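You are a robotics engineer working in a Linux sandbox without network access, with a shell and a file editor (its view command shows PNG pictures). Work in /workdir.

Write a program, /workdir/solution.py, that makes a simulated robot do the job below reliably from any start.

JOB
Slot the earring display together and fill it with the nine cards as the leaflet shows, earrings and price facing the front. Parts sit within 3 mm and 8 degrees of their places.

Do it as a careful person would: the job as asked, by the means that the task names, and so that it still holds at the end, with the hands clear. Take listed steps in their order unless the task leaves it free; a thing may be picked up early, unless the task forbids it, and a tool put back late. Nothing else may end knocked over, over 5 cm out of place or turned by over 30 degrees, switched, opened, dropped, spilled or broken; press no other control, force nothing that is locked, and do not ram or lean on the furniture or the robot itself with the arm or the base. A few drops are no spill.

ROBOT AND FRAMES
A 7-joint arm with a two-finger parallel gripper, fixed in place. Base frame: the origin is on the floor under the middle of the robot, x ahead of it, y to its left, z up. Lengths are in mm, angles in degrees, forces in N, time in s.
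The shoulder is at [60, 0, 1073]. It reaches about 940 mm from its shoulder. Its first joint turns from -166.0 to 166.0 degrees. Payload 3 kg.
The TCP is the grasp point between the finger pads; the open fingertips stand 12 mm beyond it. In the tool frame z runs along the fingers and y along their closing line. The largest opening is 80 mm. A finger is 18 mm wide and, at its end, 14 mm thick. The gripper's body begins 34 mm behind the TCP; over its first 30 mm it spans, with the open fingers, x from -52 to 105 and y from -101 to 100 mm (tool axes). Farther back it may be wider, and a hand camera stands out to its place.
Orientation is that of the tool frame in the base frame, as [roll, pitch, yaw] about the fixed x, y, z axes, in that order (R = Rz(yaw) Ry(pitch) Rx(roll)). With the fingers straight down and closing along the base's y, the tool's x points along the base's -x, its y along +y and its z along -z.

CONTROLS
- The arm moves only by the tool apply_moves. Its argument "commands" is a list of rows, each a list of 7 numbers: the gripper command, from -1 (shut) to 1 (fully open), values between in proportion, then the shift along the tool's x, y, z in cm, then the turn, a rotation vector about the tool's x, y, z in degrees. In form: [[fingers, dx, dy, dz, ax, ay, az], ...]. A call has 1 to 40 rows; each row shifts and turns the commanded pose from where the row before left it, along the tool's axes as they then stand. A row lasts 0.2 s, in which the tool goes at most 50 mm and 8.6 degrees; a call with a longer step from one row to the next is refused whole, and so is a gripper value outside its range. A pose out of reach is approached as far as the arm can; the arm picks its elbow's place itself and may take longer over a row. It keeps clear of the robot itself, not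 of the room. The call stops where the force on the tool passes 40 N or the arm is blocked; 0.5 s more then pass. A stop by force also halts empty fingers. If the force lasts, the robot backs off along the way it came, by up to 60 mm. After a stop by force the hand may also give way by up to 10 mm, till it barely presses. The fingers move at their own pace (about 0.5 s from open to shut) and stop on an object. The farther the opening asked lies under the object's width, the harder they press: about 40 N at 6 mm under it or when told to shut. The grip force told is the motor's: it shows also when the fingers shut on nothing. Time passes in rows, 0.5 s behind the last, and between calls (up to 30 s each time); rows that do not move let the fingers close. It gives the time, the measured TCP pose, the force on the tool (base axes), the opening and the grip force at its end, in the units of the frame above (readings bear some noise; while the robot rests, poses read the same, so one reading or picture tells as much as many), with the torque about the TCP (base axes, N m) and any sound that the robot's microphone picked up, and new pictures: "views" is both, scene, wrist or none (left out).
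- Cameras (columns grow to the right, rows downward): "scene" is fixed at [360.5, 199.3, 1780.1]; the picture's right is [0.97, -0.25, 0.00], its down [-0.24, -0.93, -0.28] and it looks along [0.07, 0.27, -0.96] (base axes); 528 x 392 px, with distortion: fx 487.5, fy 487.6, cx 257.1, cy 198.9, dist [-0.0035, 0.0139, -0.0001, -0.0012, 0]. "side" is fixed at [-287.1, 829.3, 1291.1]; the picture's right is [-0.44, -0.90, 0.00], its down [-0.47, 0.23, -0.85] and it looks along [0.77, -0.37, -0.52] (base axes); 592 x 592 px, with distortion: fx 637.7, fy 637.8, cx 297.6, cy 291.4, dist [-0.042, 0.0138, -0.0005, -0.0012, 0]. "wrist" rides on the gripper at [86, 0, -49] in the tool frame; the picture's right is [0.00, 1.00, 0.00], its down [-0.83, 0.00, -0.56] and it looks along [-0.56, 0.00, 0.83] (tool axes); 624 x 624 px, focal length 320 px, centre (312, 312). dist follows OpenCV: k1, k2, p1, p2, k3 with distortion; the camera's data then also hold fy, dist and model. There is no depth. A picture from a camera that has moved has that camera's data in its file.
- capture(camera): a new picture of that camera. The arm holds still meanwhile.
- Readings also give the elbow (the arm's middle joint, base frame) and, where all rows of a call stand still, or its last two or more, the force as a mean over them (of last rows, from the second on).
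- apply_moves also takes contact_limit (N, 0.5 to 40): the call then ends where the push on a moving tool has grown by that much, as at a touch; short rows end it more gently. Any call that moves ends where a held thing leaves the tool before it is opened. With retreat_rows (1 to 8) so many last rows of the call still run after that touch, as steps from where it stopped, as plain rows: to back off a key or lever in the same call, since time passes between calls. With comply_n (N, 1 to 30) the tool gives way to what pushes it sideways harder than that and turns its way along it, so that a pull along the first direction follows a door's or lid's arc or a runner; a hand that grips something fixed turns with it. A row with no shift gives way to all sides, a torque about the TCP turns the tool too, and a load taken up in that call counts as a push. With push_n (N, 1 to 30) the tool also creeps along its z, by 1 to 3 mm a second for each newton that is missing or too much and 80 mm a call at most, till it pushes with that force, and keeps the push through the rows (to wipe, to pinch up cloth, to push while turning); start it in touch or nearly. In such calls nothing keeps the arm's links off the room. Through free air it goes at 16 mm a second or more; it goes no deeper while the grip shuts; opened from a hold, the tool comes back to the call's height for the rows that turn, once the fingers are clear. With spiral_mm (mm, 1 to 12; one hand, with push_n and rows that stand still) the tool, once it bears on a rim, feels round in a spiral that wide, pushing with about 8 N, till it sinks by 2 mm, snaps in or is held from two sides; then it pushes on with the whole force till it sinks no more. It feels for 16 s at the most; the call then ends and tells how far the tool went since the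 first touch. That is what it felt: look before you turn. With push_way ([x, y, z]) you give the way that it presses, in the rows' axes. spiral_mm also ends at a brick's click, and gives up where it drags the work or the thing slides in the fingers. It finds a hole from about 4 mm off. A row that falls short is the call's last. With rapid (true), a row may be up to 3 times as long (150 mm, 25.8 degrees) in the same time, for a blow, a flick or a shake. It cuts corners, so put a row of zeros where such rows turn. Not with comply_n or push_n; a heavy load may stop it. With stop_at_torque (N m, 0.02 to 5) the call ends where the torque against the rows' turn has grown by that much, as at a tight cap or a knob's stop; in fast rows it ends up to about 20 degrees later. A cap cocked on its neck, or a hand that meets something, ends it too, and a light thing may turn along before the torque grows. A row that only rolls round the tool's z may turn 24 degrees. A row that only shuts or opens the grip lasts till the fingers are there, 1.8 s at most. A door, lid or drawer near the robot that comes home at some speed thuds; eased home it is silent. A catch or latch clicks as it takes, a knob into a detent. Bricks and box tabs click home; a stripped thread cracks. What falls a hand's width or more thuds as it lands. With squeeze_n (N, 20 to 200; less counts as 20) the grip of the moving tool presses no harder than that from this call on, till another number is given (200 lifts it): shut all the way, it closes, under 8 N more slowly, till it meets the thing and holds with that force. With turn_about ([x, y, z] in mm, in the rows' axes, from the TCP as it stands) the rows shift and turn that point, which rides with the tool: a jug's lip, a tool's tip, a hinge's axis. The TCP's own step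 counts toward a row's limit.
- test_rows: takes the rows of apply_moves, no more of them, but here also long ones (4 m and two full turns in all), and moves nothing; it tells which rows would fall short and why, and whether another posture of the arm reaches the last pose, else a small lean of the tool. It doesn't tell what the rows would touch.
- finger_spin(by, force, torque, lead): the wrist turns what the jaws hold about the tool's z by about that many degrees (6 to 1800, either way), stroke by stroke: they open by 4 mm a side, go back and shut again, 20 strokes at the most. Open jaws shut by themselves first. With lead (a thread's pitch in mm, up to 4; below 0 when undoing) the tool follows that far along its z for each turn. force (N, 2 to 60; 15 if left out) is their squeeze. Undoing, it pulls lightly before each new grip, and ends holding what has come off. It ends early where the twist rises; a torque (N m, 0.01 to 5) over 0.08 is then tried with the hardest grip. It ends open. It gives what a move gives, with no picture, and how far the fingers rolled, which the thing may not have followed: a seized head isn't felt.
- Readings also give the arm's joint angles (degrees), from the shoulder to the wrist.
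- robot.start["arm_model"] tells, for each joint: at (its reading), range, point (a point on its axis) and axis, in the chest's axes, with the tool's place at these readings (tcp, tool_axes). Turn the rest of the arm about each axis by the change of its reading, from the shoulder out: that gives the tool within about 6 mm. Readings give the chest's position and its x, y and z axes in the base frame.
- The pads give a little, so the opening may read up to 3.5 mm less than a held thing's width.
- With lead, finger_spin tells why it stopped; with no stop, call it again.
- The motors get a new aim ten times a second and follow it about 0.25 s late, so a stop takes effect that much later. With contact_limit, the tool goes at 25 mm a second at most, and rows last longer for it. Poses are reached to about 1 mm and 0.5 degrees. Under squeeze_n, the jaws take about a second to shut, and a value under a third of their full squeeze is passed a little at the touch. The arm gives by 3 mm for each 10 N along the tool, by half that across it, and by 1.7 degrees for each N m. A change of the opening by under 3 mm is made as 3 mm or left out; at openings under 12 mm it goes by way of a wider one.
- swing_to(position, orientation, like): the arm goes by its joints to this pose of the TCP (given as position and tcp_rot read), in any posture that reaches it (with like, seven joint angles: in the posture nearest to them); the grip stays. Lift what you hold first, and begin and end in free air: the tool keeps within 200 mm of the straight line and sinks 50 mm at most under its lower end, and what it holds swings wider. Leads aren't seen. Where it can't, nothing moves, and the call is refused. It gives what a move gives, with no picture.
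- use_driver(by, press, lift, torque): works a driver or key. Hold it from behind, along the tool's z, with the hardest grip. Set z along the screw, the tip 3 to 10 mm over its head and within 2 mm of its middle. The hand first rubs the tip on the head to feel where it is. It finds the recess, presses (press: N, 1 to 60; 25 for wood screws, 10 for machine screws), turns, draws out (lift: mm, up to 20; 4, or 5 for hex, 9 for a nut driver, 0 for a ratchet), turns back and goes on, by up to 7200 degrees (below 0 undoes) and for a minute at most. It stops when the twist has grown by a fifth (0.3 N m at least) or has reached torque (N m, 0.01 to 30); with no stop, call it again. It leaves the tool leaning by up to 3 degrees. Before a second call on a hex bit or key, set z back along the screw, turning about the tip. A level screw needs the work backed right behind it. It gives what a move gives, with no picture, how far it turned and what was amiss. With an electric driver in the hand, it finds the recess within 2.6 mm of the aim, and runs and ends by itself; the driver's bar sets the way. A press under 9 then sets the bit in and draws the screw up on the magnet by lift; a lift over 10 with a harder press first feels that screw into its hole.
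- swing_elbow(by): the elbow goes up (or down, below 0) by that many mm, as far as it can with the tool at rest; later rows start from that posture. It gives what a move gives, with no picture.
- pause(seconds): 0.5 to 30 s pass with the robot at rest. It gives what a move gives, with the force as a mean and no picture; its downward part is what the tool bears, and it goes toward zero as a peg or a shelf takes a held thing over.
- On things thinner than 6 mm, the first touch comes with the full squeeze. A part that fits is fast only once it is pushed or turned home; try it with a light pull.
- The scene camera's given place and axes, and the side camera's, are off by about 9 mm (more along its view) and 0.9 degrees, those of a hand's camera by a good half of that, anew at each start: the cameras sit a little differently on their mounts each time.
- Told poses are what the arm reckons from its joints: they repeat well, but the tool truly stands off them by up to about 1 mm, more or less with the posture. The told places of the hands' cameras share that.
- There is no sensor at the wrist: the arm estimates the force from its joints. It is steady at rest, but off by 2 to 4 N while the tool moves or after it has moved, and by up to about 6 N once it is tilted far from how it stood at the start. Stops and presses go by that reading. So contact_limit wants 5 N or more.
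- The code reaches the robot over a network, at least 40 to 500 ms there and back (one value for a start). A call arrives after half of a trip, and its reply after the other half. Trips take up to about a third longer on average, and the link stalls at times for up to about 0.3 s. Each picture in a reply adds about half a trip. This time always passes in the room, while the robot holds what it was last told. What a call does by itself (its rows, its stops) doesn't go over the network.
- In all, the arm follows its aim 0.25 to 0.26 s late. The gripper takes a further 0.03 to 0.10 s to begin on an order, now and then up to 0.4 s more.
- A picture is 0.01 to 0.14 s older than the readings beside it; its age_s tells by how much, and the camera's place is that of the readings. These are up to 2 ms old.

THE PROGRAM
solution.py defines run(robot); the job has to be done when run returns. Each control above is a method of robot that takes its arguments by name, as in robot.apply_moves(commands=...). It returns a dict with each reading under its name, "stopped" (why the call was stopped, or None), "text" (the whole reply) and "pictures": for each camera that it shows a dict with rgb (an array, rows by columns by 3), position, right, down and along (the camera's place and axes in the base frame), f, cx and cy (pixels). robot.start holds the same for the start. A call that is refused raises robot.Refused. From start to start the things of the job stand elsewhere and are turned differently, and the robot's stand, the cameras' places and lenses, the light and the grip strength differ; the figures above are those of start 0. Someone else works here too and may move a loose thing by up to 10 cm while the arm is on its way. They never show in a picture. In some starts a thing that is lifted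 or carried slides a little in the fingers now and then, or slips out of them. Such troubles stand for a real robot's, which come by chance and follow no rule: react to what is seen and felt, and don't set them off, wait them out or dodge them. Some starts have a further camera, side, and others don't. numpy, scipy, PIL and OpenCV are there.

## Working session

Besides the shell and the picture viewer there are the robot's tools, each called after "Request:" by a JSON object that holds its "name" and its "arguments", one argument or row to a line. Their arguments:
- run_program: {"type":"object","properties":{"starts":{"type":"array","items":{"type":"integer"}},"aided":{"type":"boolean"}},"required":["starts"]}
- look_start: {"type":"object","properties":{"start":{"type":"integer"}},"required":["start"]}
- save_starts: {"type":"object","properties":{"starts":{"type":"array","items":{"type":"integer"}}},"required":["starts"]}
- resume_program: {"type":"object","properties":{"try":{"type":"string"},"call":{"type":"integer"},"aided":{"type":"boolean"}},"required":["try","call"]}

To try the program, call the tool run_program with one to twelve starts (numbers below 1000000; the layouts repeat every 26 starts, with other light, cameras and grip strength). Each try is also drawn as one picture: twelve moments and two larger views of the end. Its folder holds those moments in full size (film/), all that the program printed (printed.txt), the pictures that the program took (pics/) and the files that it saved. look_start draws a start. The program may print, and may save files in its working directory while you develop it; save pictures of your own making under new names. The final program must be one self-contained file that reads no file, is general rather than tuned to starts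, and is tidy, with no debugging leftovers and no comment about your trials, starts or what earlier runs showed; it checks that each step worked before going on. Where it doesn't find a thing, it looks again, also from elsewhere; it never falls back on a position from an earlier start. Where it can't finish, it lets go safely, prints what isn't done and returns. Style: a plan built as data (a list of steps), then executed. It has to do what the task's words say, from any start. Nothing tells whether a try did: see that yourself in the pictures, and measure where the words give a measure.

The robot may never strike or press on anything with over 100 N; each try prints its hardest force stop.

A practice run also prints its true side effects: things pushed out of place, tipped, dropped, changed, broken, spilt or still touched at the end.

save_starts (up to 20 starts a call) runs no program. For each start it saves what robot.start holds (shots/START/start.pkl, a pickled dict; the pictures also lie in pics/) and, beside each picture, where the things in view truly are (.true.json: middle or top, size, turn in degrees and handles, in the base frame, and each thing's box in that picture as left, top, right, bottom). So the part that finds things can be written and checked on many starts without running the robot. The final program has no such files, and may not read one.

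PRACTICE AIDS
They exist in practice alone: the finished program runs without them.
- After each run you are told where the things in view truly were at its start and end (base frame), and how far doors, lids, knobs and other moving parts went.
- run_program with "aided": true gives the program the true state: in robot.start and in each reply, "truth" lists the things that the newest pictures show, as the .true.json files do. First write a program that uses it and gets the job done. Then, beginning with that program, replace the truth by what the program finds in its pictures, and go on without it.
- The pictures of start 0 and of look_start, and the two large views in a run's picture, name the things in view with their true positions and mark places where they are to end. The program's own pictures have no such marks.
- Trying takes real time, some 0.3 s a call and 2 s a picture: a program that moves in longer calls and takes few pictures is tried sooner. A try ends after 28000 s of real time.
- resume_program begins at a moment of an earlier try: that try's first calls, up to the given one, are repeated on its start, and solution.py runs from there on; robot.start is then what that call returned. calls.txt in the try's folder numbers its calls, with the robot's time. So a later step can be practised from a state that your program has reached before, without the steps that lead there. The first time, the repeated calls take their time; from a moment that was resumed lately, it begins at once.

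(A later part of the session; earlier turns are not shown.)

```bash
cd /workdir && sed -n 370,720p src/d_job.py
```

```text
    def room(self, tool, opening, but=None):
        return min(clearance(tool, HAND_BOXES, self.solids(but) + [(self.tray, GOODS)]),
                   clearance(tool, finger_boxes(opening), self.solids(but)))

    def travel(self, goal):
        """Goes to the goal, no higher than what is in the way asks for."""
        arm, held = self.arm, self.arm.held

        def free(tool):
            return self.room(tool, max(arm.gap, arm.opening)) > 10 and \
                (not held or clearance(tool @ held.T, held.shape.boxes, self.solids()) > 22)

        arm.raise_elbow()
        for height in min(arm.T[2, 3], goal[2, 3]) + np.arange(0, 400, 10):
            way = [shift(z=max(0, height - T[2, 3])) @ T for T in (arm.T, goal)]
            if all(map(free, arm.path(way[1:], 20.0, False, start=way[0]))):
                break
        if not arm.move(*way, goal):
            self.shunned.append(goal)
            raise Mishap(f"the arm did not get there ({arm.stopped or 'out of reach'})")

    def possible(self, options, opening, but=None):
        """Those (cost, tool, ...) that are in reach and have room on the way down, easy first."""
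        reachable = []
        for cost, tool, *rest in options:
            if tool[2, 2] < -0.56:
                wrist = abs(self.arm.wrist_at(tool))
                far = min(spare_reach(backed_off(tool, by)) for by in (0, 50))
                near = 400 - 2.5 * lean(tool) - far
                if wrist < WRIST_RANGE and min(far, near) > 0:
                    cost += lean(tool) / 10 + max(0, wrist - 110) / 10 + 60 / (min(far, near) + 6)
                    reachable.append((cost, tool, *rest))
        for cost, tool, *rest in sorted(reachable, key=lambda o: o[0]):
            if self.room(tool, opening, but) > 0.5:
                room = min(self.room(backed_off(tool, by), opening, but) for by in (0, 12, 25, 50))
                cost += 2 * max(0, 5 - room) + 10 * sum(
                    norm(T[:2, 3] - tool[:2, 3]) < 60 and norm(rotvec(inv(T) @ tool)) < 12
                    for T in self.shunned)
                if room > 0.5:
                    yield (cost, tool, *rest)

    # Choosing

    def seating(self, part, held, spots):
        """The best (cost, tool, spot) that brings a part, held at that pose, to one of the spots."""
        shape = part.shape
        wish = self.tray[:3, 0] if shape is RAIL else -self.tray[:3, 1]
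        turned = [replace(spot, seat=spot.seat @ spin(z=a)) for spot in spots for a in shape.turns]
        options = [(spot.cost + between(T[:3, 0], wish) / 30 * (len(shape.turns) > 1), T, spot)
                   for spot in turned for T in [spot.T @ inv(held)]]
        return min(islice(self.possible(options, shape.opening, part), 4), key=lambda o: o[0],
                   default=None)

    def way(self, part, spots):
        """The best (cost, grasp, spot) to take the part to one of the spots, if there is any."""
        tools = [(cost, part.T @ T, T)
                 for cost, T in grasps(part.shape, all(spot.depth for spot in spots))]
        ways = ((cost, T, self.seating(part, inv(T), spots))
                for cost, _, T in self.possible(tools, part.shape.opening, part))
        return min(islice(((cost + end[0], T, end[2]) for cost, T, end in ways if end), 40),
                   key=lambda o: o[0], default=None)

    def choose(self, shape, seat):
        """A part, a grasp and a spot: the seat if one grasp will do for it, else a stopover."""
        parts = [t for t in self.loose if t.shape is shape]
        parts = [t for t in parts if norm(t.T[:3, 3] - seat.T[:3, 3]) < 30] or parts
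        ways = [(way[0] + apply(inv(self.tray), part.middle)[1] / 10, part, *way[1:])
                for part in parts for way in [self.way(part, [seat])] if way]
        if ways:
            return min(ways, key=lambda o: o[0])[1:]
        for part in parts:
            for spots in self.stopovers(part):
                way = self.way(part, spots)
                if way:
                    return part, *way[1:]
        raise Mishap(f"no {shape.name} can be taken")

    def leading_end(self, spot):
        """The end of the held board's foot that goes in first: the one nearer to the fingers,
        else the outer one, which then bears where its rail is carried."""
        held = self.arm.held
        lever = inv(held.T)[0, 3]
        wish = 1 if (lever if abs(lever) > 10 else spot.seat[0, 3]) >= 0 else -1
        ways = [Insertion(self.arm, spot, end) for end in (wish, -wish) if held.shape.foot]
        options = [(8 * i, way.tool(way.inside, 0, way.entered), way.end)
                   for i, way in enumerate(ways)]
        return min(self.possible(options, held.shape.width), key=lambda o: o[0], default=[0])[-1]

    def free_places(self, part):
        """Poses on the mat with room for a part, the roomiest first, well apart from each other."""
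        def merit(T):
            room = clearance(self.tray @ T, part.shape.boxes, self.obstacles(part))
            return min(room, 90) - abs(norm((self.tray @ T)[:2, 3]) - 560) / 10

        places = [shift(x, y, 0) for x in span(330, 15) for y in (-95, -70, -45, 0)]
        return distinct(sorted(places, key=merit, reverse=True), part.shape, 60)

    def stopovers(self, part):
        """Lists of spots where a part may be put down to be taken anew, the most useful first.

        A part goes into an empty rack, or onto a free place of the mat. A cone is stood up there,
        leaning no more than lets it fall upright, or else laid so that it can be stood up.
        """
        shape = part.shape
        if shape.holder is not None:
            yield [Spot(rack, np.eye(4), shape.holder[1, 2], norm(rack.T[:2, 3]) / 20)
                   for rack in self.emptied
                   if rack.shape is shape
                   and all(norm(t.T[:3, 3] - rack.T[:3, 3]) > 15 for t in self.loose)]
            return
        places = list(islice(self.free_places(part), 2))
        if shape is not CONE:
            yield [Spot(self.base, T) for T in places]
            return
        standing = [Spot(self.base, T @ resting(CONE, spin(z=a) @ spin(y=tilt)), cost=tilt / 4)
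                    for T in places for tilt in (0, 12, 24)
                    for a in (range(0, 360, 90) if tilt else [0])]
        yield standing
        lying = [T @ resting(CONE, spin(z=a) @ spin(y=104.4))
                 for T in places for a in range(0, 360, 45)]
        ways = [(T, self.way(Thing(CONE, self.tray @ T), standing)) for T in lying]
        yield [Spot(self.base, T, cost=way[0]) for T, way in ways if way]

    def view_of(self, shape, grasp):
        """A pose over a grasp from which the part shows well; thin parts are seen from aside."""
        aside = grasp[:3, 1] * -np.sign(grasp[:3, 1] @ (self.tray[:3, 1] + self.tray[:3, 0] / 2))
        return shift(*aside * (50 if shape.width < 10 else 0)) @ shift(z=50) @ grasp

    # Taking and putting

    def pick(self, part, grasp):
        arm, shape = self.arm, part.shape
        note("grasp", grasp[:3, 3], lean(part.T @ grasp))
        arm.opening, doubtful = shape.opening, [part] * (part.quality < LIKELY)
        seen = self.examine(part, IN_RACK if part.racked else ON_FLAT,
                            [self.view_of(shape, part.T @ grasp)])
        if seen.quality < (POSSIBLE if shape is CONE else LIKELY):
            self.phantoms += doubtful
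            raise Mishap(f"the {shape.name} is not where it was")
        part.T = seen.T
        tool = part.T @ grasp
        clear = backed_off(tool, 20 + part.corners[:, 2].max() - tool[2, 3])
        self.travel(backed_off(tool, 50))
        arm.move(clear)
        arm.settle(clear, np.zeros(3), 0.6)
        if not arm.feel(tool):
            self.shunned.append(tool)
            arm.move(backed_off(arm.T, 50))
            raise Mishap("the fingers met something")
        arm.grip(0)
        note("grip", arm.gap, (inv(tool) @ arm.T)[:3, 3])
        if not 0.15 < arm.gap < shape.width + 2:
            arm.grip(shape.opening)
            arm.move(backed_off(arm.T, 50))
            self.phantoms += doubtful
            raise Mishap(f"the fingers missed the {shape.name}")
        self.loose.remove(part)
        self.origin = Spot(self.base, inv(self.tray) @ part.T)
        if part.racked:
            rack = Thing(shape, levelled(part.T), True)
            self.emptied = [t for t in self.emptied if norm(t.middle - rack.middle) > 15] + [rack]
            self.origin = Spot(rack, np.eye(4), shape.holder[1, 2])
        arm.held = Thing(shape, squared(inv(arm.T) @ part.T, shape))
        tool = arm.T
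        if not arm.move(shift(z=30) @ tool, step=10):
            raise Mishap(f"the {shape.name} did not lift")
        if self.look_in_hand(arm.shot()) > 10:
            arm.feel(tool, 10.0, step=3.0)
            if (arm.T @ arm.held.T)[2, 3] < part.T[2, 3] + 4:
                self.let_go(part)
            raise Mishap(f"the {shape.name} slid in the fingers")

    def look_in_hand(self, shot):
        """Measures the held part anew, and tells how far it has sunk in the fingers.

        A card shows only edge on here, so how low it hangs is left to be felt.
        """
        held, tool = self.arm.held, self.arm.T
        thing = Thing(held.shape, tool @ squared(held.T, held.shape))
        level = np.cross(tool[:3, 1], (0, 0, 1))
        pads = shift(*apply(tool, (0, 0, 6))) @ spin(z=heading(level))
        seen = locate(thing, [shot], [], FIRM_IN_HAND, pads)
        if held.shape not in CARDS.values():
            sunk = locate(thing, [shot], [], SUNK_IN_HAND, pads)
            if sunk.T[2, 3] < seen.T[2, 3] - 2 and sunk.quality > seen.quality + 0.05:
                seen = sunk
        note("in hand", (seen.T - thing.T)[:3, 3] @ pads[:3, :3], rotvec(inv(pads) @ seen.T @ inv(thing.T) @ pads), seen.quality, seen.quality)
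        if seen.quality > POSSIBLE:
            held.T = inv(tool) @ seen.T
        return thing.T[2, 3] - (tool @ held.T)[2, 3]

    def look_at(self, support, shot):
        self.track(shot)
        if support.shape is RAIL:
            seen = self.measure(support, [shot], AS_SUPPORT)
            note("support", (inv(support.T) @ seen.T)[:3, 3], rotvec(inv(support.T) @ seen.T), seen.quality)
            support.T = seen.T if seen.quality > LIKELY else support.T

    def put(self, spot):
        """Sets the held part down at the spot and lets go. Gives it as it stands."""
        arm, held = self.arm, self.arm.held
        for _ in range(2):
            self.travel(shift(z=spot.depth + 20) @ spot.T @ inv(held.T))
            shot = arm.shot()
            self.look_in_hand(shot)
            self.look_at(spot.support, shot)
            if not spot.depth:
                arm.feel(shift(z=-4) @ spot.T @ inv(held.T), step=3.0)
            if not spot.depth or Insertion(arm, spot, self.leading_end(spot)).run():
                part = Thing(held.shape, spot.T)
                self.let_go(part)
                return part
        raise Mishap(f"the {held.shape.name} does not go in")

    def let_go(self, part):
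        arm = self.arm
        arm.grip(part.shape.opening)
        arm.move(backed_off(arm.T, 22 + part.corners[:, 2].max() - arm.T[2, 3]), step=15)

    def put_away(self):
        """Frees the hand: the part goes back where it came from, or else onto the mat."""
        held = self.arm.held
        if held:
            flat = [Spot(self.base, T) for T in islice(self.free_places(held), 3)]
            for spots in ([self.origin], flat):
                try:
                    way = self.arm.held and self.seating(held, held.T, spots)
                    if way:
                        self.put(way[2])
                except Mishap as why:
                    print(f"putting the {held.shape.name} away: {why}")

    # Checking

    def check(self, step, views=()):
        """Looks for a step's part at its seat. Only if it sits there is the step done."""
        seat = self.seat(step).T
        seen = self.examine(self.placed.setdefault(step.name, Thing(step.shape, seat)), IN_SEAT, views)
        del self.placed[step.name]
        away, turn = misfit(seen, self.seat(step).T)
        note("check", away, turn, seen.quality)
        if seen.quality > LIKELY and away < 3 and turn < 8:
            self.placed[step.name] = seen
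        elif seen.quality > LIKELY:
            self.loose.append(seen)

    def review(self):
        """Looks the display over; a part that carries no other and is not in place is done again."""
        self.travel(self.tray @ REVIEW)
        shot = self.arm.shot()
        self.track(shot)
        for step in PLAN:
            part = self.placed[step.name]
            seen = self.measure(part, [shot], IN_SEAT)
            note("review", step.name, apply(inv(self.tray), seen.middle), misfit(seen, part.T), seen.quality)
            if step.shape not in (SIDE, RAIL) and \
                    (seen.quality < LIKELY or misfit(seen, part.T)[0] > 2.5):
                self.check(step)

    # Doing a step

    def attempt(self, step):
        """Takes a part to the step's seat or, where no one grasp will do for that, nearer to it."""
        shape = step.shape
        if not any(t.shape is shape for t in self.loose):
            self.search(shape)
        part, grasp, spot = self.choose(shape, self.seat(step))
        self.pick(part, grasp)
        part = self.put(spot)
        if misfit(part, self.seat(step).T)[0] < 1:
            self.placed[step.name] = part
            self.track(self.arm.shot())
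            self.check(step, [self.view_of(shape, part.T @ grasp)])
        else:
            note("stopover", apply(inv(self.tray), part.T[:3, 3]), part.T[:3, 2])
            if shape is CONE and part.T[2, 2] > 0.5:
                part.T = shift(*part.T[:2, 3], self.tray[2, 3])
            part.racked, part.quality = shape.holder is not None, 1.0
            self.loose.append(part)

    def recover(self, step):
        """Frees the hand and finds out anew where everything is."""
        arm = self.arm
        self.put_away()
        if arm.held:
            raise Mishap("the hand can't be freed")
        self.lost_at = [tuple(apply(inv(self.tray), arm.T[:3, 3])[:2])]
        arm.grip(max(arm.opening, step.shape.opening))
        self.travel(self.tray @ REVIEW)
        self.track(arm.shot())
        self.survey()
        if self.missing(step.shape) > 0:
            self.check(step)

    def carry_out(self, step):
        troubled, losses = False, 0
        for _ in range(ATTEMPTS):
            try:
                if troubled:
                    self.recover(step)
                troubled = False
                if step.name not in self.placed:
                    self.attempt(step)
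            except Mishap as why:
                print(f"{step.name}: {why}")
                note("MISHAP", why)
                troubled, losses = True, losses + isinstance(why, Lost)
            if step.name in self.placed:
                self.lost_at = []
                return
            if losses == 2:
                break
        raise Mishap(f"the {step.name} could not be fitted")

    def stand_down(self):
        """Lets go of what the hand may hold, and takes the hand clear."""
        self.put_away()
        if self.arm.held:
            self.arm.feel(shift(z=-250) @ self.arm.T)
            self.arm.grip(self.arm.held.shape.opening)
        self.travel(self.tray @ PARKED)


def run(robot):
    job = Job(robot)

    def undone():
        return [step for step in PLAN if step.name not in job.placed]

    try:
        job.find_base()
        try:
            job.survey()
            for _ in range(3):
                if undone():
                    for step in undone():
                        note("==", step.name)
                        job.carry_out(step)
                    job.review()
        finally:
            job.stand_down()
    except (Mishap, robot.Refused) as why:
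        print(f"Stopped: {why}")
    print("Not done: " + ", ".join(s.name for s in undone()) if undone() else "All is in place.")
```

```bash
cd /workdir && for f in dev/th.py dev/x_drop.py dev/x_stats.py dev/tm.py dev/common.py dev/v.py lg.sh dev/edit.py; do echo "#### $f"; cat $f; done; ls runs | tail -40; nproc
```

```text
#### dev/th.py
exec(open('/workdir/dev/common.py').read())
import re
GROUND = np.array([box(MAT_X + RIM, (MAT_Y[0] - RIM, MAT_Y[1] + RIM), (-50, 0)),box(900, (TABLE_EDGE, 600), (-50, -TABLE_DROP))])
ims=[]
for path in sorted(glob.glob('/workdir/runs/'+sys.argv[1])):
  run=os.path.basename(path)
  for l in open(path+'/log.txt'):
    m=re.search(r'VIEWS (.*) \| (\d+) (\d+) \((.*)\)',l)
    if not m or m.group(1) not in sys.argv[2] or int(m.group(3))<int(m.group(2)): continue
    shape=SH[m.group(1)]; shots=[load(run,n) for n in range(int(m.group(2)),int(m.group(3))+1)]
    st=shots[0].d['state']; tray=st['tray']; T=things_of(shots[0]); p=np.array(m.group(4).split(),float)
    racks=[t.rack for t in T if t.racked]+[Thing(SH[n],E,True).rack for n,E in st['emptied']]
    G=[(tray,box(MAT_X,MAT_Y,(-50,0.1))[None])],[(tray,GROUND)]
    alike=[t.solid for t in T if t.shape.colour==shape.colour]+racks*(shape.colour=='wood')+G[1]
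    others=[t.solid for t in T if t.shape.colour!=shape.colour]+racks*(shape.colour!='wood')+G[0]
    alike+=[(tray@shift(0,144,0)@spin(x=-30),box(218,(0,20),(-12,420))[None])]
    t0=time.time(); poses=hunt(shape,shots,alike,others,tray@shift(p[0],p[1],0)); t1=time.time()
    hid=[t.solid for t in T]
    fits=[locate(Thing(shape,P),shots,hid,(2,2,2,3,2,2),P@shift(*shape.middle),600) for P in islice(distinct(poses,shape,4),4)]
    b=max(fits,key=lambda t:t.quality)
    b=right_way_round(b,shots,hid,tray); print(np.round([marked(replace(b,T=b.T@f),shots,hid) for f in shape.flips],2) if shape.marks else '',(inv(tray)@b.T)[:3,2].round(1),end=' ')
    print(run,shape.name,len(shots),np.round([f.quality for f in fits],2),apply(inv(tray),b.middle).round(),'%.1f %.1f'%(t1-t0,time.time()-t1))
    ims.append(overlay(shots[0],[b],hid,1,(b.middle,155)))
sheet(ims,6)
#### dev/x_drop.py

# ======== induced drops (practice only)
import os as _os
_rng=np.random.default_rng(int.from_bytes(_os.urandom(4),'little'))
_DROP={}          # step name -> fraction of the carry
_now=[None]
_put=Job.put
def _drop_put(self,spot):
    name=_now[0]
    if name in _DROP and norm(spot.T[:3,3]-self.seat(next(s for s in PLAN if s.name==name)).T[:3,3])<1:
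        u=_DROP.pop(name); arm=self.arm; follow=Arm.follow
        def dropping(a,path,**o):
            Arm.follow=follow
            k=int(np.clip(round(u*(len(path)-1)),1,len(path)-1)); path=list(path[:k+3]); path+=[path[-1]]*2
            steps=[inv(x)@y for x,y in zip(path,path[1:])]
            rows=[[(0 if i<k-1 else a.held.shape.width+10)/40-1,*map(float,s[:3,3]/10),*map(float,rotvec(s))] for i,s in enumerate(steps)]
            held,a.held=a.held,None
            for f in range(0,len(rows),40): a.read(a.robot.apply_moves(commands=rows[f:f+40]))
            note('DROP',name,u,apply(inv(self.tray),(path[k]@held.T)[:3,3]))
            a.grip(0)
            raise Mishap(f"the {held.shape.name} slipped out of the fingers")
        Arm.follow=dropping
    return _put(self,spot)
Job.put=_drop_put
_attempt=Job.attempt
def _named(self,step):
    _now[0]=step.name; return _attempt(self,step)
Job.attempt=_named
#### dev/x_stats.py

def run(robot):
    job=Job(robot); job.find_base(); job.survey(); arm=job.arm
    kind='rails'
    if kind=='rails': k=int(_rng.integers(3)); idx=[2+k,3+k][:3-k]+[5,6,7]; skip=[4]*(k==0)
    if kind=='sides': idx=[[0,1],[1]][_rng.integers(2)]+[7]; skip=[2,3,4,5,6]
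    for i in idx: _DROP[PLAN[i].name]=_rng.uniform(0.15,1)
    for i,step in enumerate(PLAN[:8]):
        if i in skip: continue
        note('==',step.name)
        try:
            if i not in idx: job.carry_out(step); continue
            for _ in range(3): job.attempt(step)
        except Mishap as why:
            note('MISHAP',why)
            if arm.held: break
            p=apply(inv(job.tray),arm.T[:3,3]); arm.opening=40; n=_n[0]
            try:
                for view in islice(job.outlooks(apply(job.tray,(p[0],p[1],10)),180),4): job.travel(view); arm.shot()
            except Mishap as why: note('MISHAP',why)
            note('VIEWS',step.shape.name,'|',n+1,_n[0],p)
    job.travel(job.tray@hand(-40,-50,250,0,10)); arm.shot(); note('PHOTO')
#### dev/tm.py
exec(open('/workdir/dev/common.py').read())
import re
from collections import defaultdict
R=defaultdict(list)
for path in sorted(glob.glob('/workdir/runs/019_*'))+glob.glob('/workdir/runs/018_*'):
    run=os.path.basename(path)
    for l in open(path+'/log.txt'):
        if '] ==' in l: name=l.split('== ')[1].strip()
        m=re.match(r'\[s(\d+) c\d+\] look \((.*?)\) \((.*?)\) (\S+)',l)
        if not m or float(m.group(4))<.7 or 'side' in name or 'cone' in name: continue
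        n=int(m.group(1)); shots=[load(run,k) for k in (n-1,n)]; tray=shots[1].d['state']['tray']
        p=apply(tray,np.array(m.group(2).split(),float)); T=things_of(shots[1]); t=min(T,key=lambda t:norm(t.T[:3,3]-p))
        hid=[o.solid for o in T if o is not t]
        t=replace(t,T=pose((t.T@spin(*np.array(m.group(3).split(),float)))[:3,:3],p))
        v=[marked(replace(t,T=t.T@f),shots,hid) for f in t.shape.flips]
        R[t.shape.name,t.racked].append([v[0],v[0]-max(v[1:])])
for k,v in R.items(): print(k,len(v),np.percentile(v,(0,5,50),axis=0).T.round(2).tolist())
#### dev/common.py
import sys,pickle,time,glob,os
_src=''.join(open('/workdir/src/'+f).read() for f in ('a_geom.py','b_vision.py'))
exec(_src)
np.set_printoptions(precision=2,suppress=True,linewidth=160)
def load(run,n,mount=None):
    d=pickle.load(open(f'/workdir/runs/{run}/s{n:03d}.pkl','rb'))
    s=Shot(d['pic'],d['tool'],d['gap'],d['mount'] if mount is None else mount); s.d=d
    return s
def overlay(shot,things,others=None,scale=2,crop=None,colour=(0,255,0),pts=True):
    im=cv2.resize(shot.rgb,None,fx=scale,fy=scale,interpolation=cv2.INTER_CUBIC)
    for t in things:
        oth=[o.solid for o in things if o is not t] if others is None else others
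        local,pix,across,found,outline=shot.match(t,oth,2.5)
        if not len(local): continue
        p=shot.project(apply(t.T,local))
        for q,f,m in zip(p,found,pix):
            ok=f and norm(q-m)<1.2
            cv2.circle(im,tuple(np.rint(((q+.5)*scale-.5)*16).astype(int)),max(12,scale*6),colour if ok else (255,0,0),-1,cv2.LINE_AA,4)
    if crop is not None:
        c=shot.project(np.array(crop[0],float)); r=crop[1]
        x0,y0=np.clip(np.rint(c-r),0,624-2*r).astype(int)
        im=im[y0*scale:(y0+2*r)*scale,x0*scale:(x0+2*r)*scale]
    return np.ascontiguousarray(im[::-1,::-1])
def sheet(ims,cols,out='/workdir/v1.png'):
    from PIL import Image
    ims=list(ims)
    while len(ims)%cols: ims.append(ims[0]*0)
    Image.fromarray(np.vstack([np.hstack(ims[i:i+cols]) for i in range(0,len(ims),cols)])).save(out)
def recal(run):
    f=f'/workdir/runs/{run}/cal2.pkl'
    if os.path.exists(f): return pickle.load(open(f,'rb'))
    D,_=pickle.load(open(f'/workdir/runs/{run}/cal.pkl','rb'))
    shots=[load(run,n,np.eye(4)) for n in range(1,7)]
    D=shift(*D[:3,3])@spin(z=heading(D[:3,0]))
    firsts=[]
    for s in shots:
        ranked=rank(BASE,[s],[spin(z=heading(D[:3,0])+a) for a in span(1.5,1.5)],apply(D,grid(span(21,3),span(21,3),span(21,3))))
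        fits=[fit(Thing(BASE,T),[s],[],(10,10,10,1.5,1.5,3),reaches=(8,6,4,2.5,2)) for T in islice(distinct(ranked,BASE,4),3)]
        firsts.append(max(fits,key=lambda t:t.quality))
    base=fit(Thing(BASE,D),shots,[],(10,10,10,1,1,3),reaches=(2.5,3,2,2),mount_sigmas=(5,5,5,.6,.6,.6),firsts=firsts)
    pickle.dump((base.T,shots[0].mount),open(f,'wb'))
    return base.T,shots[0].mount
SH={s.name:s for s in (BASE,SIDE,RAIL,CONE,PLAQUE,*CARDS.values())}
def things_of(s):
    st=s.d['state']
    T=[Thing(SH[n],T,r) for n,T,r in st['loose']]+[Thing(SH[n],T) for n,T in st['placed'].values()]
    if st['held']: T.append(Thing(SH[st['held'][0]],s.tool@st['held'][1]))
    return T
def nearest(s,name,p=None):
    p=s.tool[:3,3] if p is None else p
    return min((t for t in things_of(s) if name in t.shape.name),key=lambda t:norm(t.middle-p))
#### dev/v.py
exec(open('/workdir/dev/common.py').read())
# usage: v.py run cols scale radius n:name ...
run=sys.argv[1]; cols,scale,rad=map(int,sys.argv[2:5]); ims=[]
for a in sys.argv[5:]:
    n,_,name=a.partition(':'); s=load(run,int(n)); T=things_of(s)
    if name=='-': ims.append(overlay(s,[],scale=scale)); continue
    if not name: ims.append(overlay(s,T,scale=scale)); continue
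    t=things_of(s)[-1] if name=='held' else nearest(s,name)
    ims.append(overlay(s,[t],[o.solid for o in T if norm(o.T-t.T)>1e-6],scale,(t.middle,rad)))
sheet(ims,cols)
#### lg.sh
#!/usr/bin/env python3
"""lg.sh RUN [all|step]: the steps of a run in which something stood out."""
import sys,re,glob
full=len(sys.argv)>2
for path in sorted(glob.glob(f'/workdir/runs/{sys.argv[1]}')):
    steps=[[]]; print('##',path[14:])
    for l in open(f'{path}/log.txt'):
        tag,_,t=l.strip().partition('] ')
        if t.startswith('=='): steps.append([])
        steps[-1].append((tag[1:],t))
    for st in steps:
        T=[t for _,t in st]; why=[]
        n=lambda k:sum(t.startswith(k) for t in T)
        if n('MISHAP') or n('in (')>3 or n('home')>2 or n('look')>3 or n('stopover') or n('search'): why.append('!')
        num=lambda t:[float(x) for x in re.findall(r'-?\d+\.\d+',t)]
        for t in T:
            v=num(t)
            if t.startswith('in hand') and (abs(v[2])>2 or max(v[6:8])<0.5): why.append('hand z%.1f q%.2f/%.2f'%(v[2],v[6],v[7]))
            if t.startswith('track') and max(map(abs,v[:2]))>1.5 and v[6]>.7: why.append('track %.1f %.1f'%tuple(v[:2]))
            if t.startswith('support') and (max(map(abs,v[:2]))>1.8 or v[6]<0.8): why.append(t)
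            if t.startswith('check') and (v[0]>2.2 or v[2]<0.8): why.append(t)
            if t.startswith('review') and (v[3]>2 or v[5]<0.7): why.append(t[:26]+' %.1f q%.2f'%(v[3],v[5]))
        if full and (sys.argv[2]=='all' or sys.argv[2] in T[0]):
            print(' '.join(f'[{a}] {t[:150]}' if t.startswith(('==','MISHAP','in hand','look')) else t[:150] for a,t in st if not t.startswith(('found','review'))))
        elif why and not full:
            print(T[0][3:].replace(' card of the','').replace(' row','')[:20],f'[{st[0][0]}]',' ; '.join([w for w in why if w!='!'][:5]),'| in',n('in ('),'home',n('home'),'look',n('look'),*[t[7:] for t in T if t.startswith('MISHAP')][:4],*['stopover']*n('stopover'),*['search']*(n('search')>0))
    if not full: print('ins',''.join(str(min(9,sum(t.startswith('in (') for _,t in st))) for st in steps[1:]),'homes',''.join(str(min(9,sum(t.startswith('home') for _,t in st))) for st in steps[1:]),open(f'{path}/printed.txt').read().strip().split('\n')[-1][:60])
#### dev/edit.py
def edit(path, pairs):
    s=open(path).read()
    for a,b in pairs:
        if isinstance(a,tuple):
            i=s.index(a[0]); j=s.index(a[1],i); s=s[:i]+b+s[j:]
        else:
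            assert s.count(a)==1,(path,a,s.count(a)); s=s.replace(a,b)
    open(path,'w').write(s)
015_start11
016_start11
017_start29
017_start30
017_start34
017_start36
017_start43
017_start48
018_start30
018_start43
019_start29
019_start31
019_start32
019_start33
019_start34
019_start35
019_start36
019_start48
020_start0
020_start1
020_start29
020_start30
020_start31
020_start32
020_start33
020_start34
021_start0
021_start1
021_start30
021_start31
021_start32
021_start33
021_start34
021_start35
021_start43
022_start0
022_start1
022_start32
022_start33
022_start34
2
```

```bash
cd /workdir && cat dev/slips.py; python3 dev/slips.py 2>&1 | tail -30; grep -l "slipped\|slid in" runs/0[01]*/printed.txt | while read f; do echo $f $(grep "slipped\|slid in" $f | tr '\n' ';'); done
```

```text
import glob,re,pickle,sys,numpy as np
for f in sorted(glob.glob(f'/workdir/runs/{sys.argv[1] if len(sys.argv)>1 else "*"}/replies.txt')):
    L=open(f).read().split('\n'); d=f[:-12]
    def g(l,k): return eval(re.search(k+r': (\[[^\]]*\]|[-\d.]+)',l).group(1))
    for i,l in enumerate(L):
        if re.search('left the|leaves|slipp',l):
            j=i
            while g(L[j-1],'finger_gap')<=g(L[i-1],'finger_gap')+3 : j-=1
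            tray=pickle.load(open(d+'/s010.pkl','rb'))['state']['tray']; B=np.linalg.inv(tray)
            P=lambda l:np.round((B@np.r_[g(l,'position'),1])[:3])
            print(d[14:],'gap',g(L[j],'finger_gap'),'grip at',P(L[j]),'slip at',P(l),'dt %.1f'%(g(l,'t')-g(L[j],'t')),'calls',i-j,'prev dt %.1f'%(g(L[i-1],'t')-g(L[j],'t')))
print(l[-300:])
013_start17 gap 0.7 grip at [350.  36.  72.] slip at [350.  35.  97.] dt 1.4 calls 1 prev dt 0.0
013_start2 gap 21.8 grip at [-271.  -45.   16.] slip at [-271.  -45.   41.] dt 1.5 calls 1 prev dt 0.0
013_start2 gap 23.8 grip at [283. -94.  17.] slip at [216. -89.  72.] dt 2.8 calls 2 prev dt 1.4
013_start2 gap 23.8 grip at [259. -92.  18.] slip at [-91. -65.  74.] dt 4.6 calls 2 prev dt 1.5
017_start29 gap 0.8 grip at [350.  86.  71.] slip at [135.  41. 231.] dt 5.8 calls 2 prev dt 1.6
017_start48 gap 5.9 grip at [-245.   95.   74.] slip at [-246.   95.  124.] dt 11.3 calls 6 prev dt 9.7
019_start35 gap 24.1 grip at [ 276. -128.   18.] slip at [-102.  -65.   72.] dt 7.5 calls 2 prev dt 1.8
019_start48 gap 5.9 grip at [-246.   95.   74.] slip at [-68.  69. 193.] dt 5.3 calls 2 prev dt 1.5
020_start31 gap 21.6 grip at [-271.   -1.   15.] slip at [-271.   -0.   44.] dt 1.7 calls 1 prev dt 0.0

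runs/013_start17/printed.txt black card of the middle row: the part slipped out of the fingers;
runs/013_start2/printed.txt middle rail: the part slipped out of the fingers;left cone: the part slipped out of the fingers;left cone: the part slipped out of the fingers;
runs/017_start29/printed.txt teal card of the middle row: the teal card slid in the fingers;black card of the middle row: the black card slipped out of the fingers;
runs/017_start48/printed.txt right side: the side slid in the fingers;putting the side away: the side slipped out of the fingers;
runs/018_start30/printed.txt black card of the middle row: the black card slipped out of the fingers;
runs/019_start35/printed.txt left cone: the cone slipped out of the fingers;
runs/019_start48/printed.txt right side: the side slipped out of the fingers;
```

```bash
cd /workdir && grep -h "VIEWS\|PHOTO\|DROP" runs/020_start{0,1,29,30}/log.txt | head -30; cat dev/land.py; python3 dev/land.py '020_*' 2>&1 | tail -3
```

```text
[s67 c260] DROP black card of the front row 0.41 (279.1 -10.5 129.8)
[s68 c263] PHOTO black card of the front row (210.3 -19.3 197.4)
[s78 c303] DROP teal card of the middle row 0.38 (205.1 38.1 159.9)
[s79 c307] PHOTO teal card of the middle row (138.6 29.1 226.6)
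[s82 c318] DROP black card of the middle row 0.76 (44.2 17.7 159.8)
[s83 c321] PHOTO black card of the middle row (0.0 12.9 227.2)
[s93 c361] DROP teal card of the top row 0.55 (190.9 77.5 198.6)
[s94 c364] PHOTO teal card of the top row (119.2 61.1 265.6)
[s97 c375] DROP black card of the top row 0.26 (349.8 94.6 199.7)
[s98 c378] PHOTO black card of the top row (307.5 84.0 266.5)
[s74 c286] DROP pink card of the middle row 0.65 (117.7 24.6 129.1)
[s75 c289] PHOTO pink card of the middle row (70.4 13.5 196.7)
[s78 c301] DROP teal card of the middle row 0.37 (204.6 37.6 129.9)
[s79 c304] PHOTO teal card of the middle row (138.8 28.9 197.1)
[s82 c317] DROP black card of the middle row 0.51 (211.7 32.5 129.1)
[s83 c321] PHOTO black card of the middle row (137.8 22.3 196.1)
[s86 c333] DROP pink card of the top row 0.12 (198.5 94.0 50.3)
[s87 c336] PHOTO pink card of the top row (198.8 87.8 176.0)
[s90 c347] DROP teal card of the top row 0.69 (153.1 70.8 129.4)
[s91 c350] PHOTO teal card of the top row (92.0 56.1 197.1)
[s36 c131] PHOTO top rail (-1.1 -74.1 217.4)
[s46 c196] DROP plaque 0.20 (253.3 -56.0 69.5)
[s47 c199] PHOTO plaque (194.6 -59.1 110.6)
[s50 c211] DROP pink card of the front row 0.47 (84.5 -14.4 99.2)
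[s51 c214] PHOTO pink card of the front row (9.1 -23.2 167.1)
[s68 c290] DROP pink card of the middle row 0.27 (198.6 45.3 109.5)
[s69 c293] PHOTO pink card of the middle row (179.5 35.1 196.2)
[s72 c305] DROP teal card of the middle row 0.73 (0.0 20.0 129.2)
[s73 c309] PHOTO teal card of the middle row (-48.6 13.7 195.6)
[s76 c323] DROP black card of the middle row 0.76 (44.4 17.8 129.0)
exec(open('/workdir/dev/common.py').read())
import re
ims=[]
for path in sorted(glob.glob('/workdir/runs/'+sys.argv[1])):
    run=os.path.basename(path)
    ph=[l for l in open(path+'/log.txt') if 'PHOTO' in l]
    if not ph: continue
    n=int(re.search(r's(\d+)',ph[-1]).group(1)); s=load(run,n)
    im=overlay(s,[],scale=1); cv2.putText(im,run[4:]+" s%d"%n,(5,460),0,0.6,(255,0,0),2); ims.append(im[100:470])
sheet(ims,3)
```

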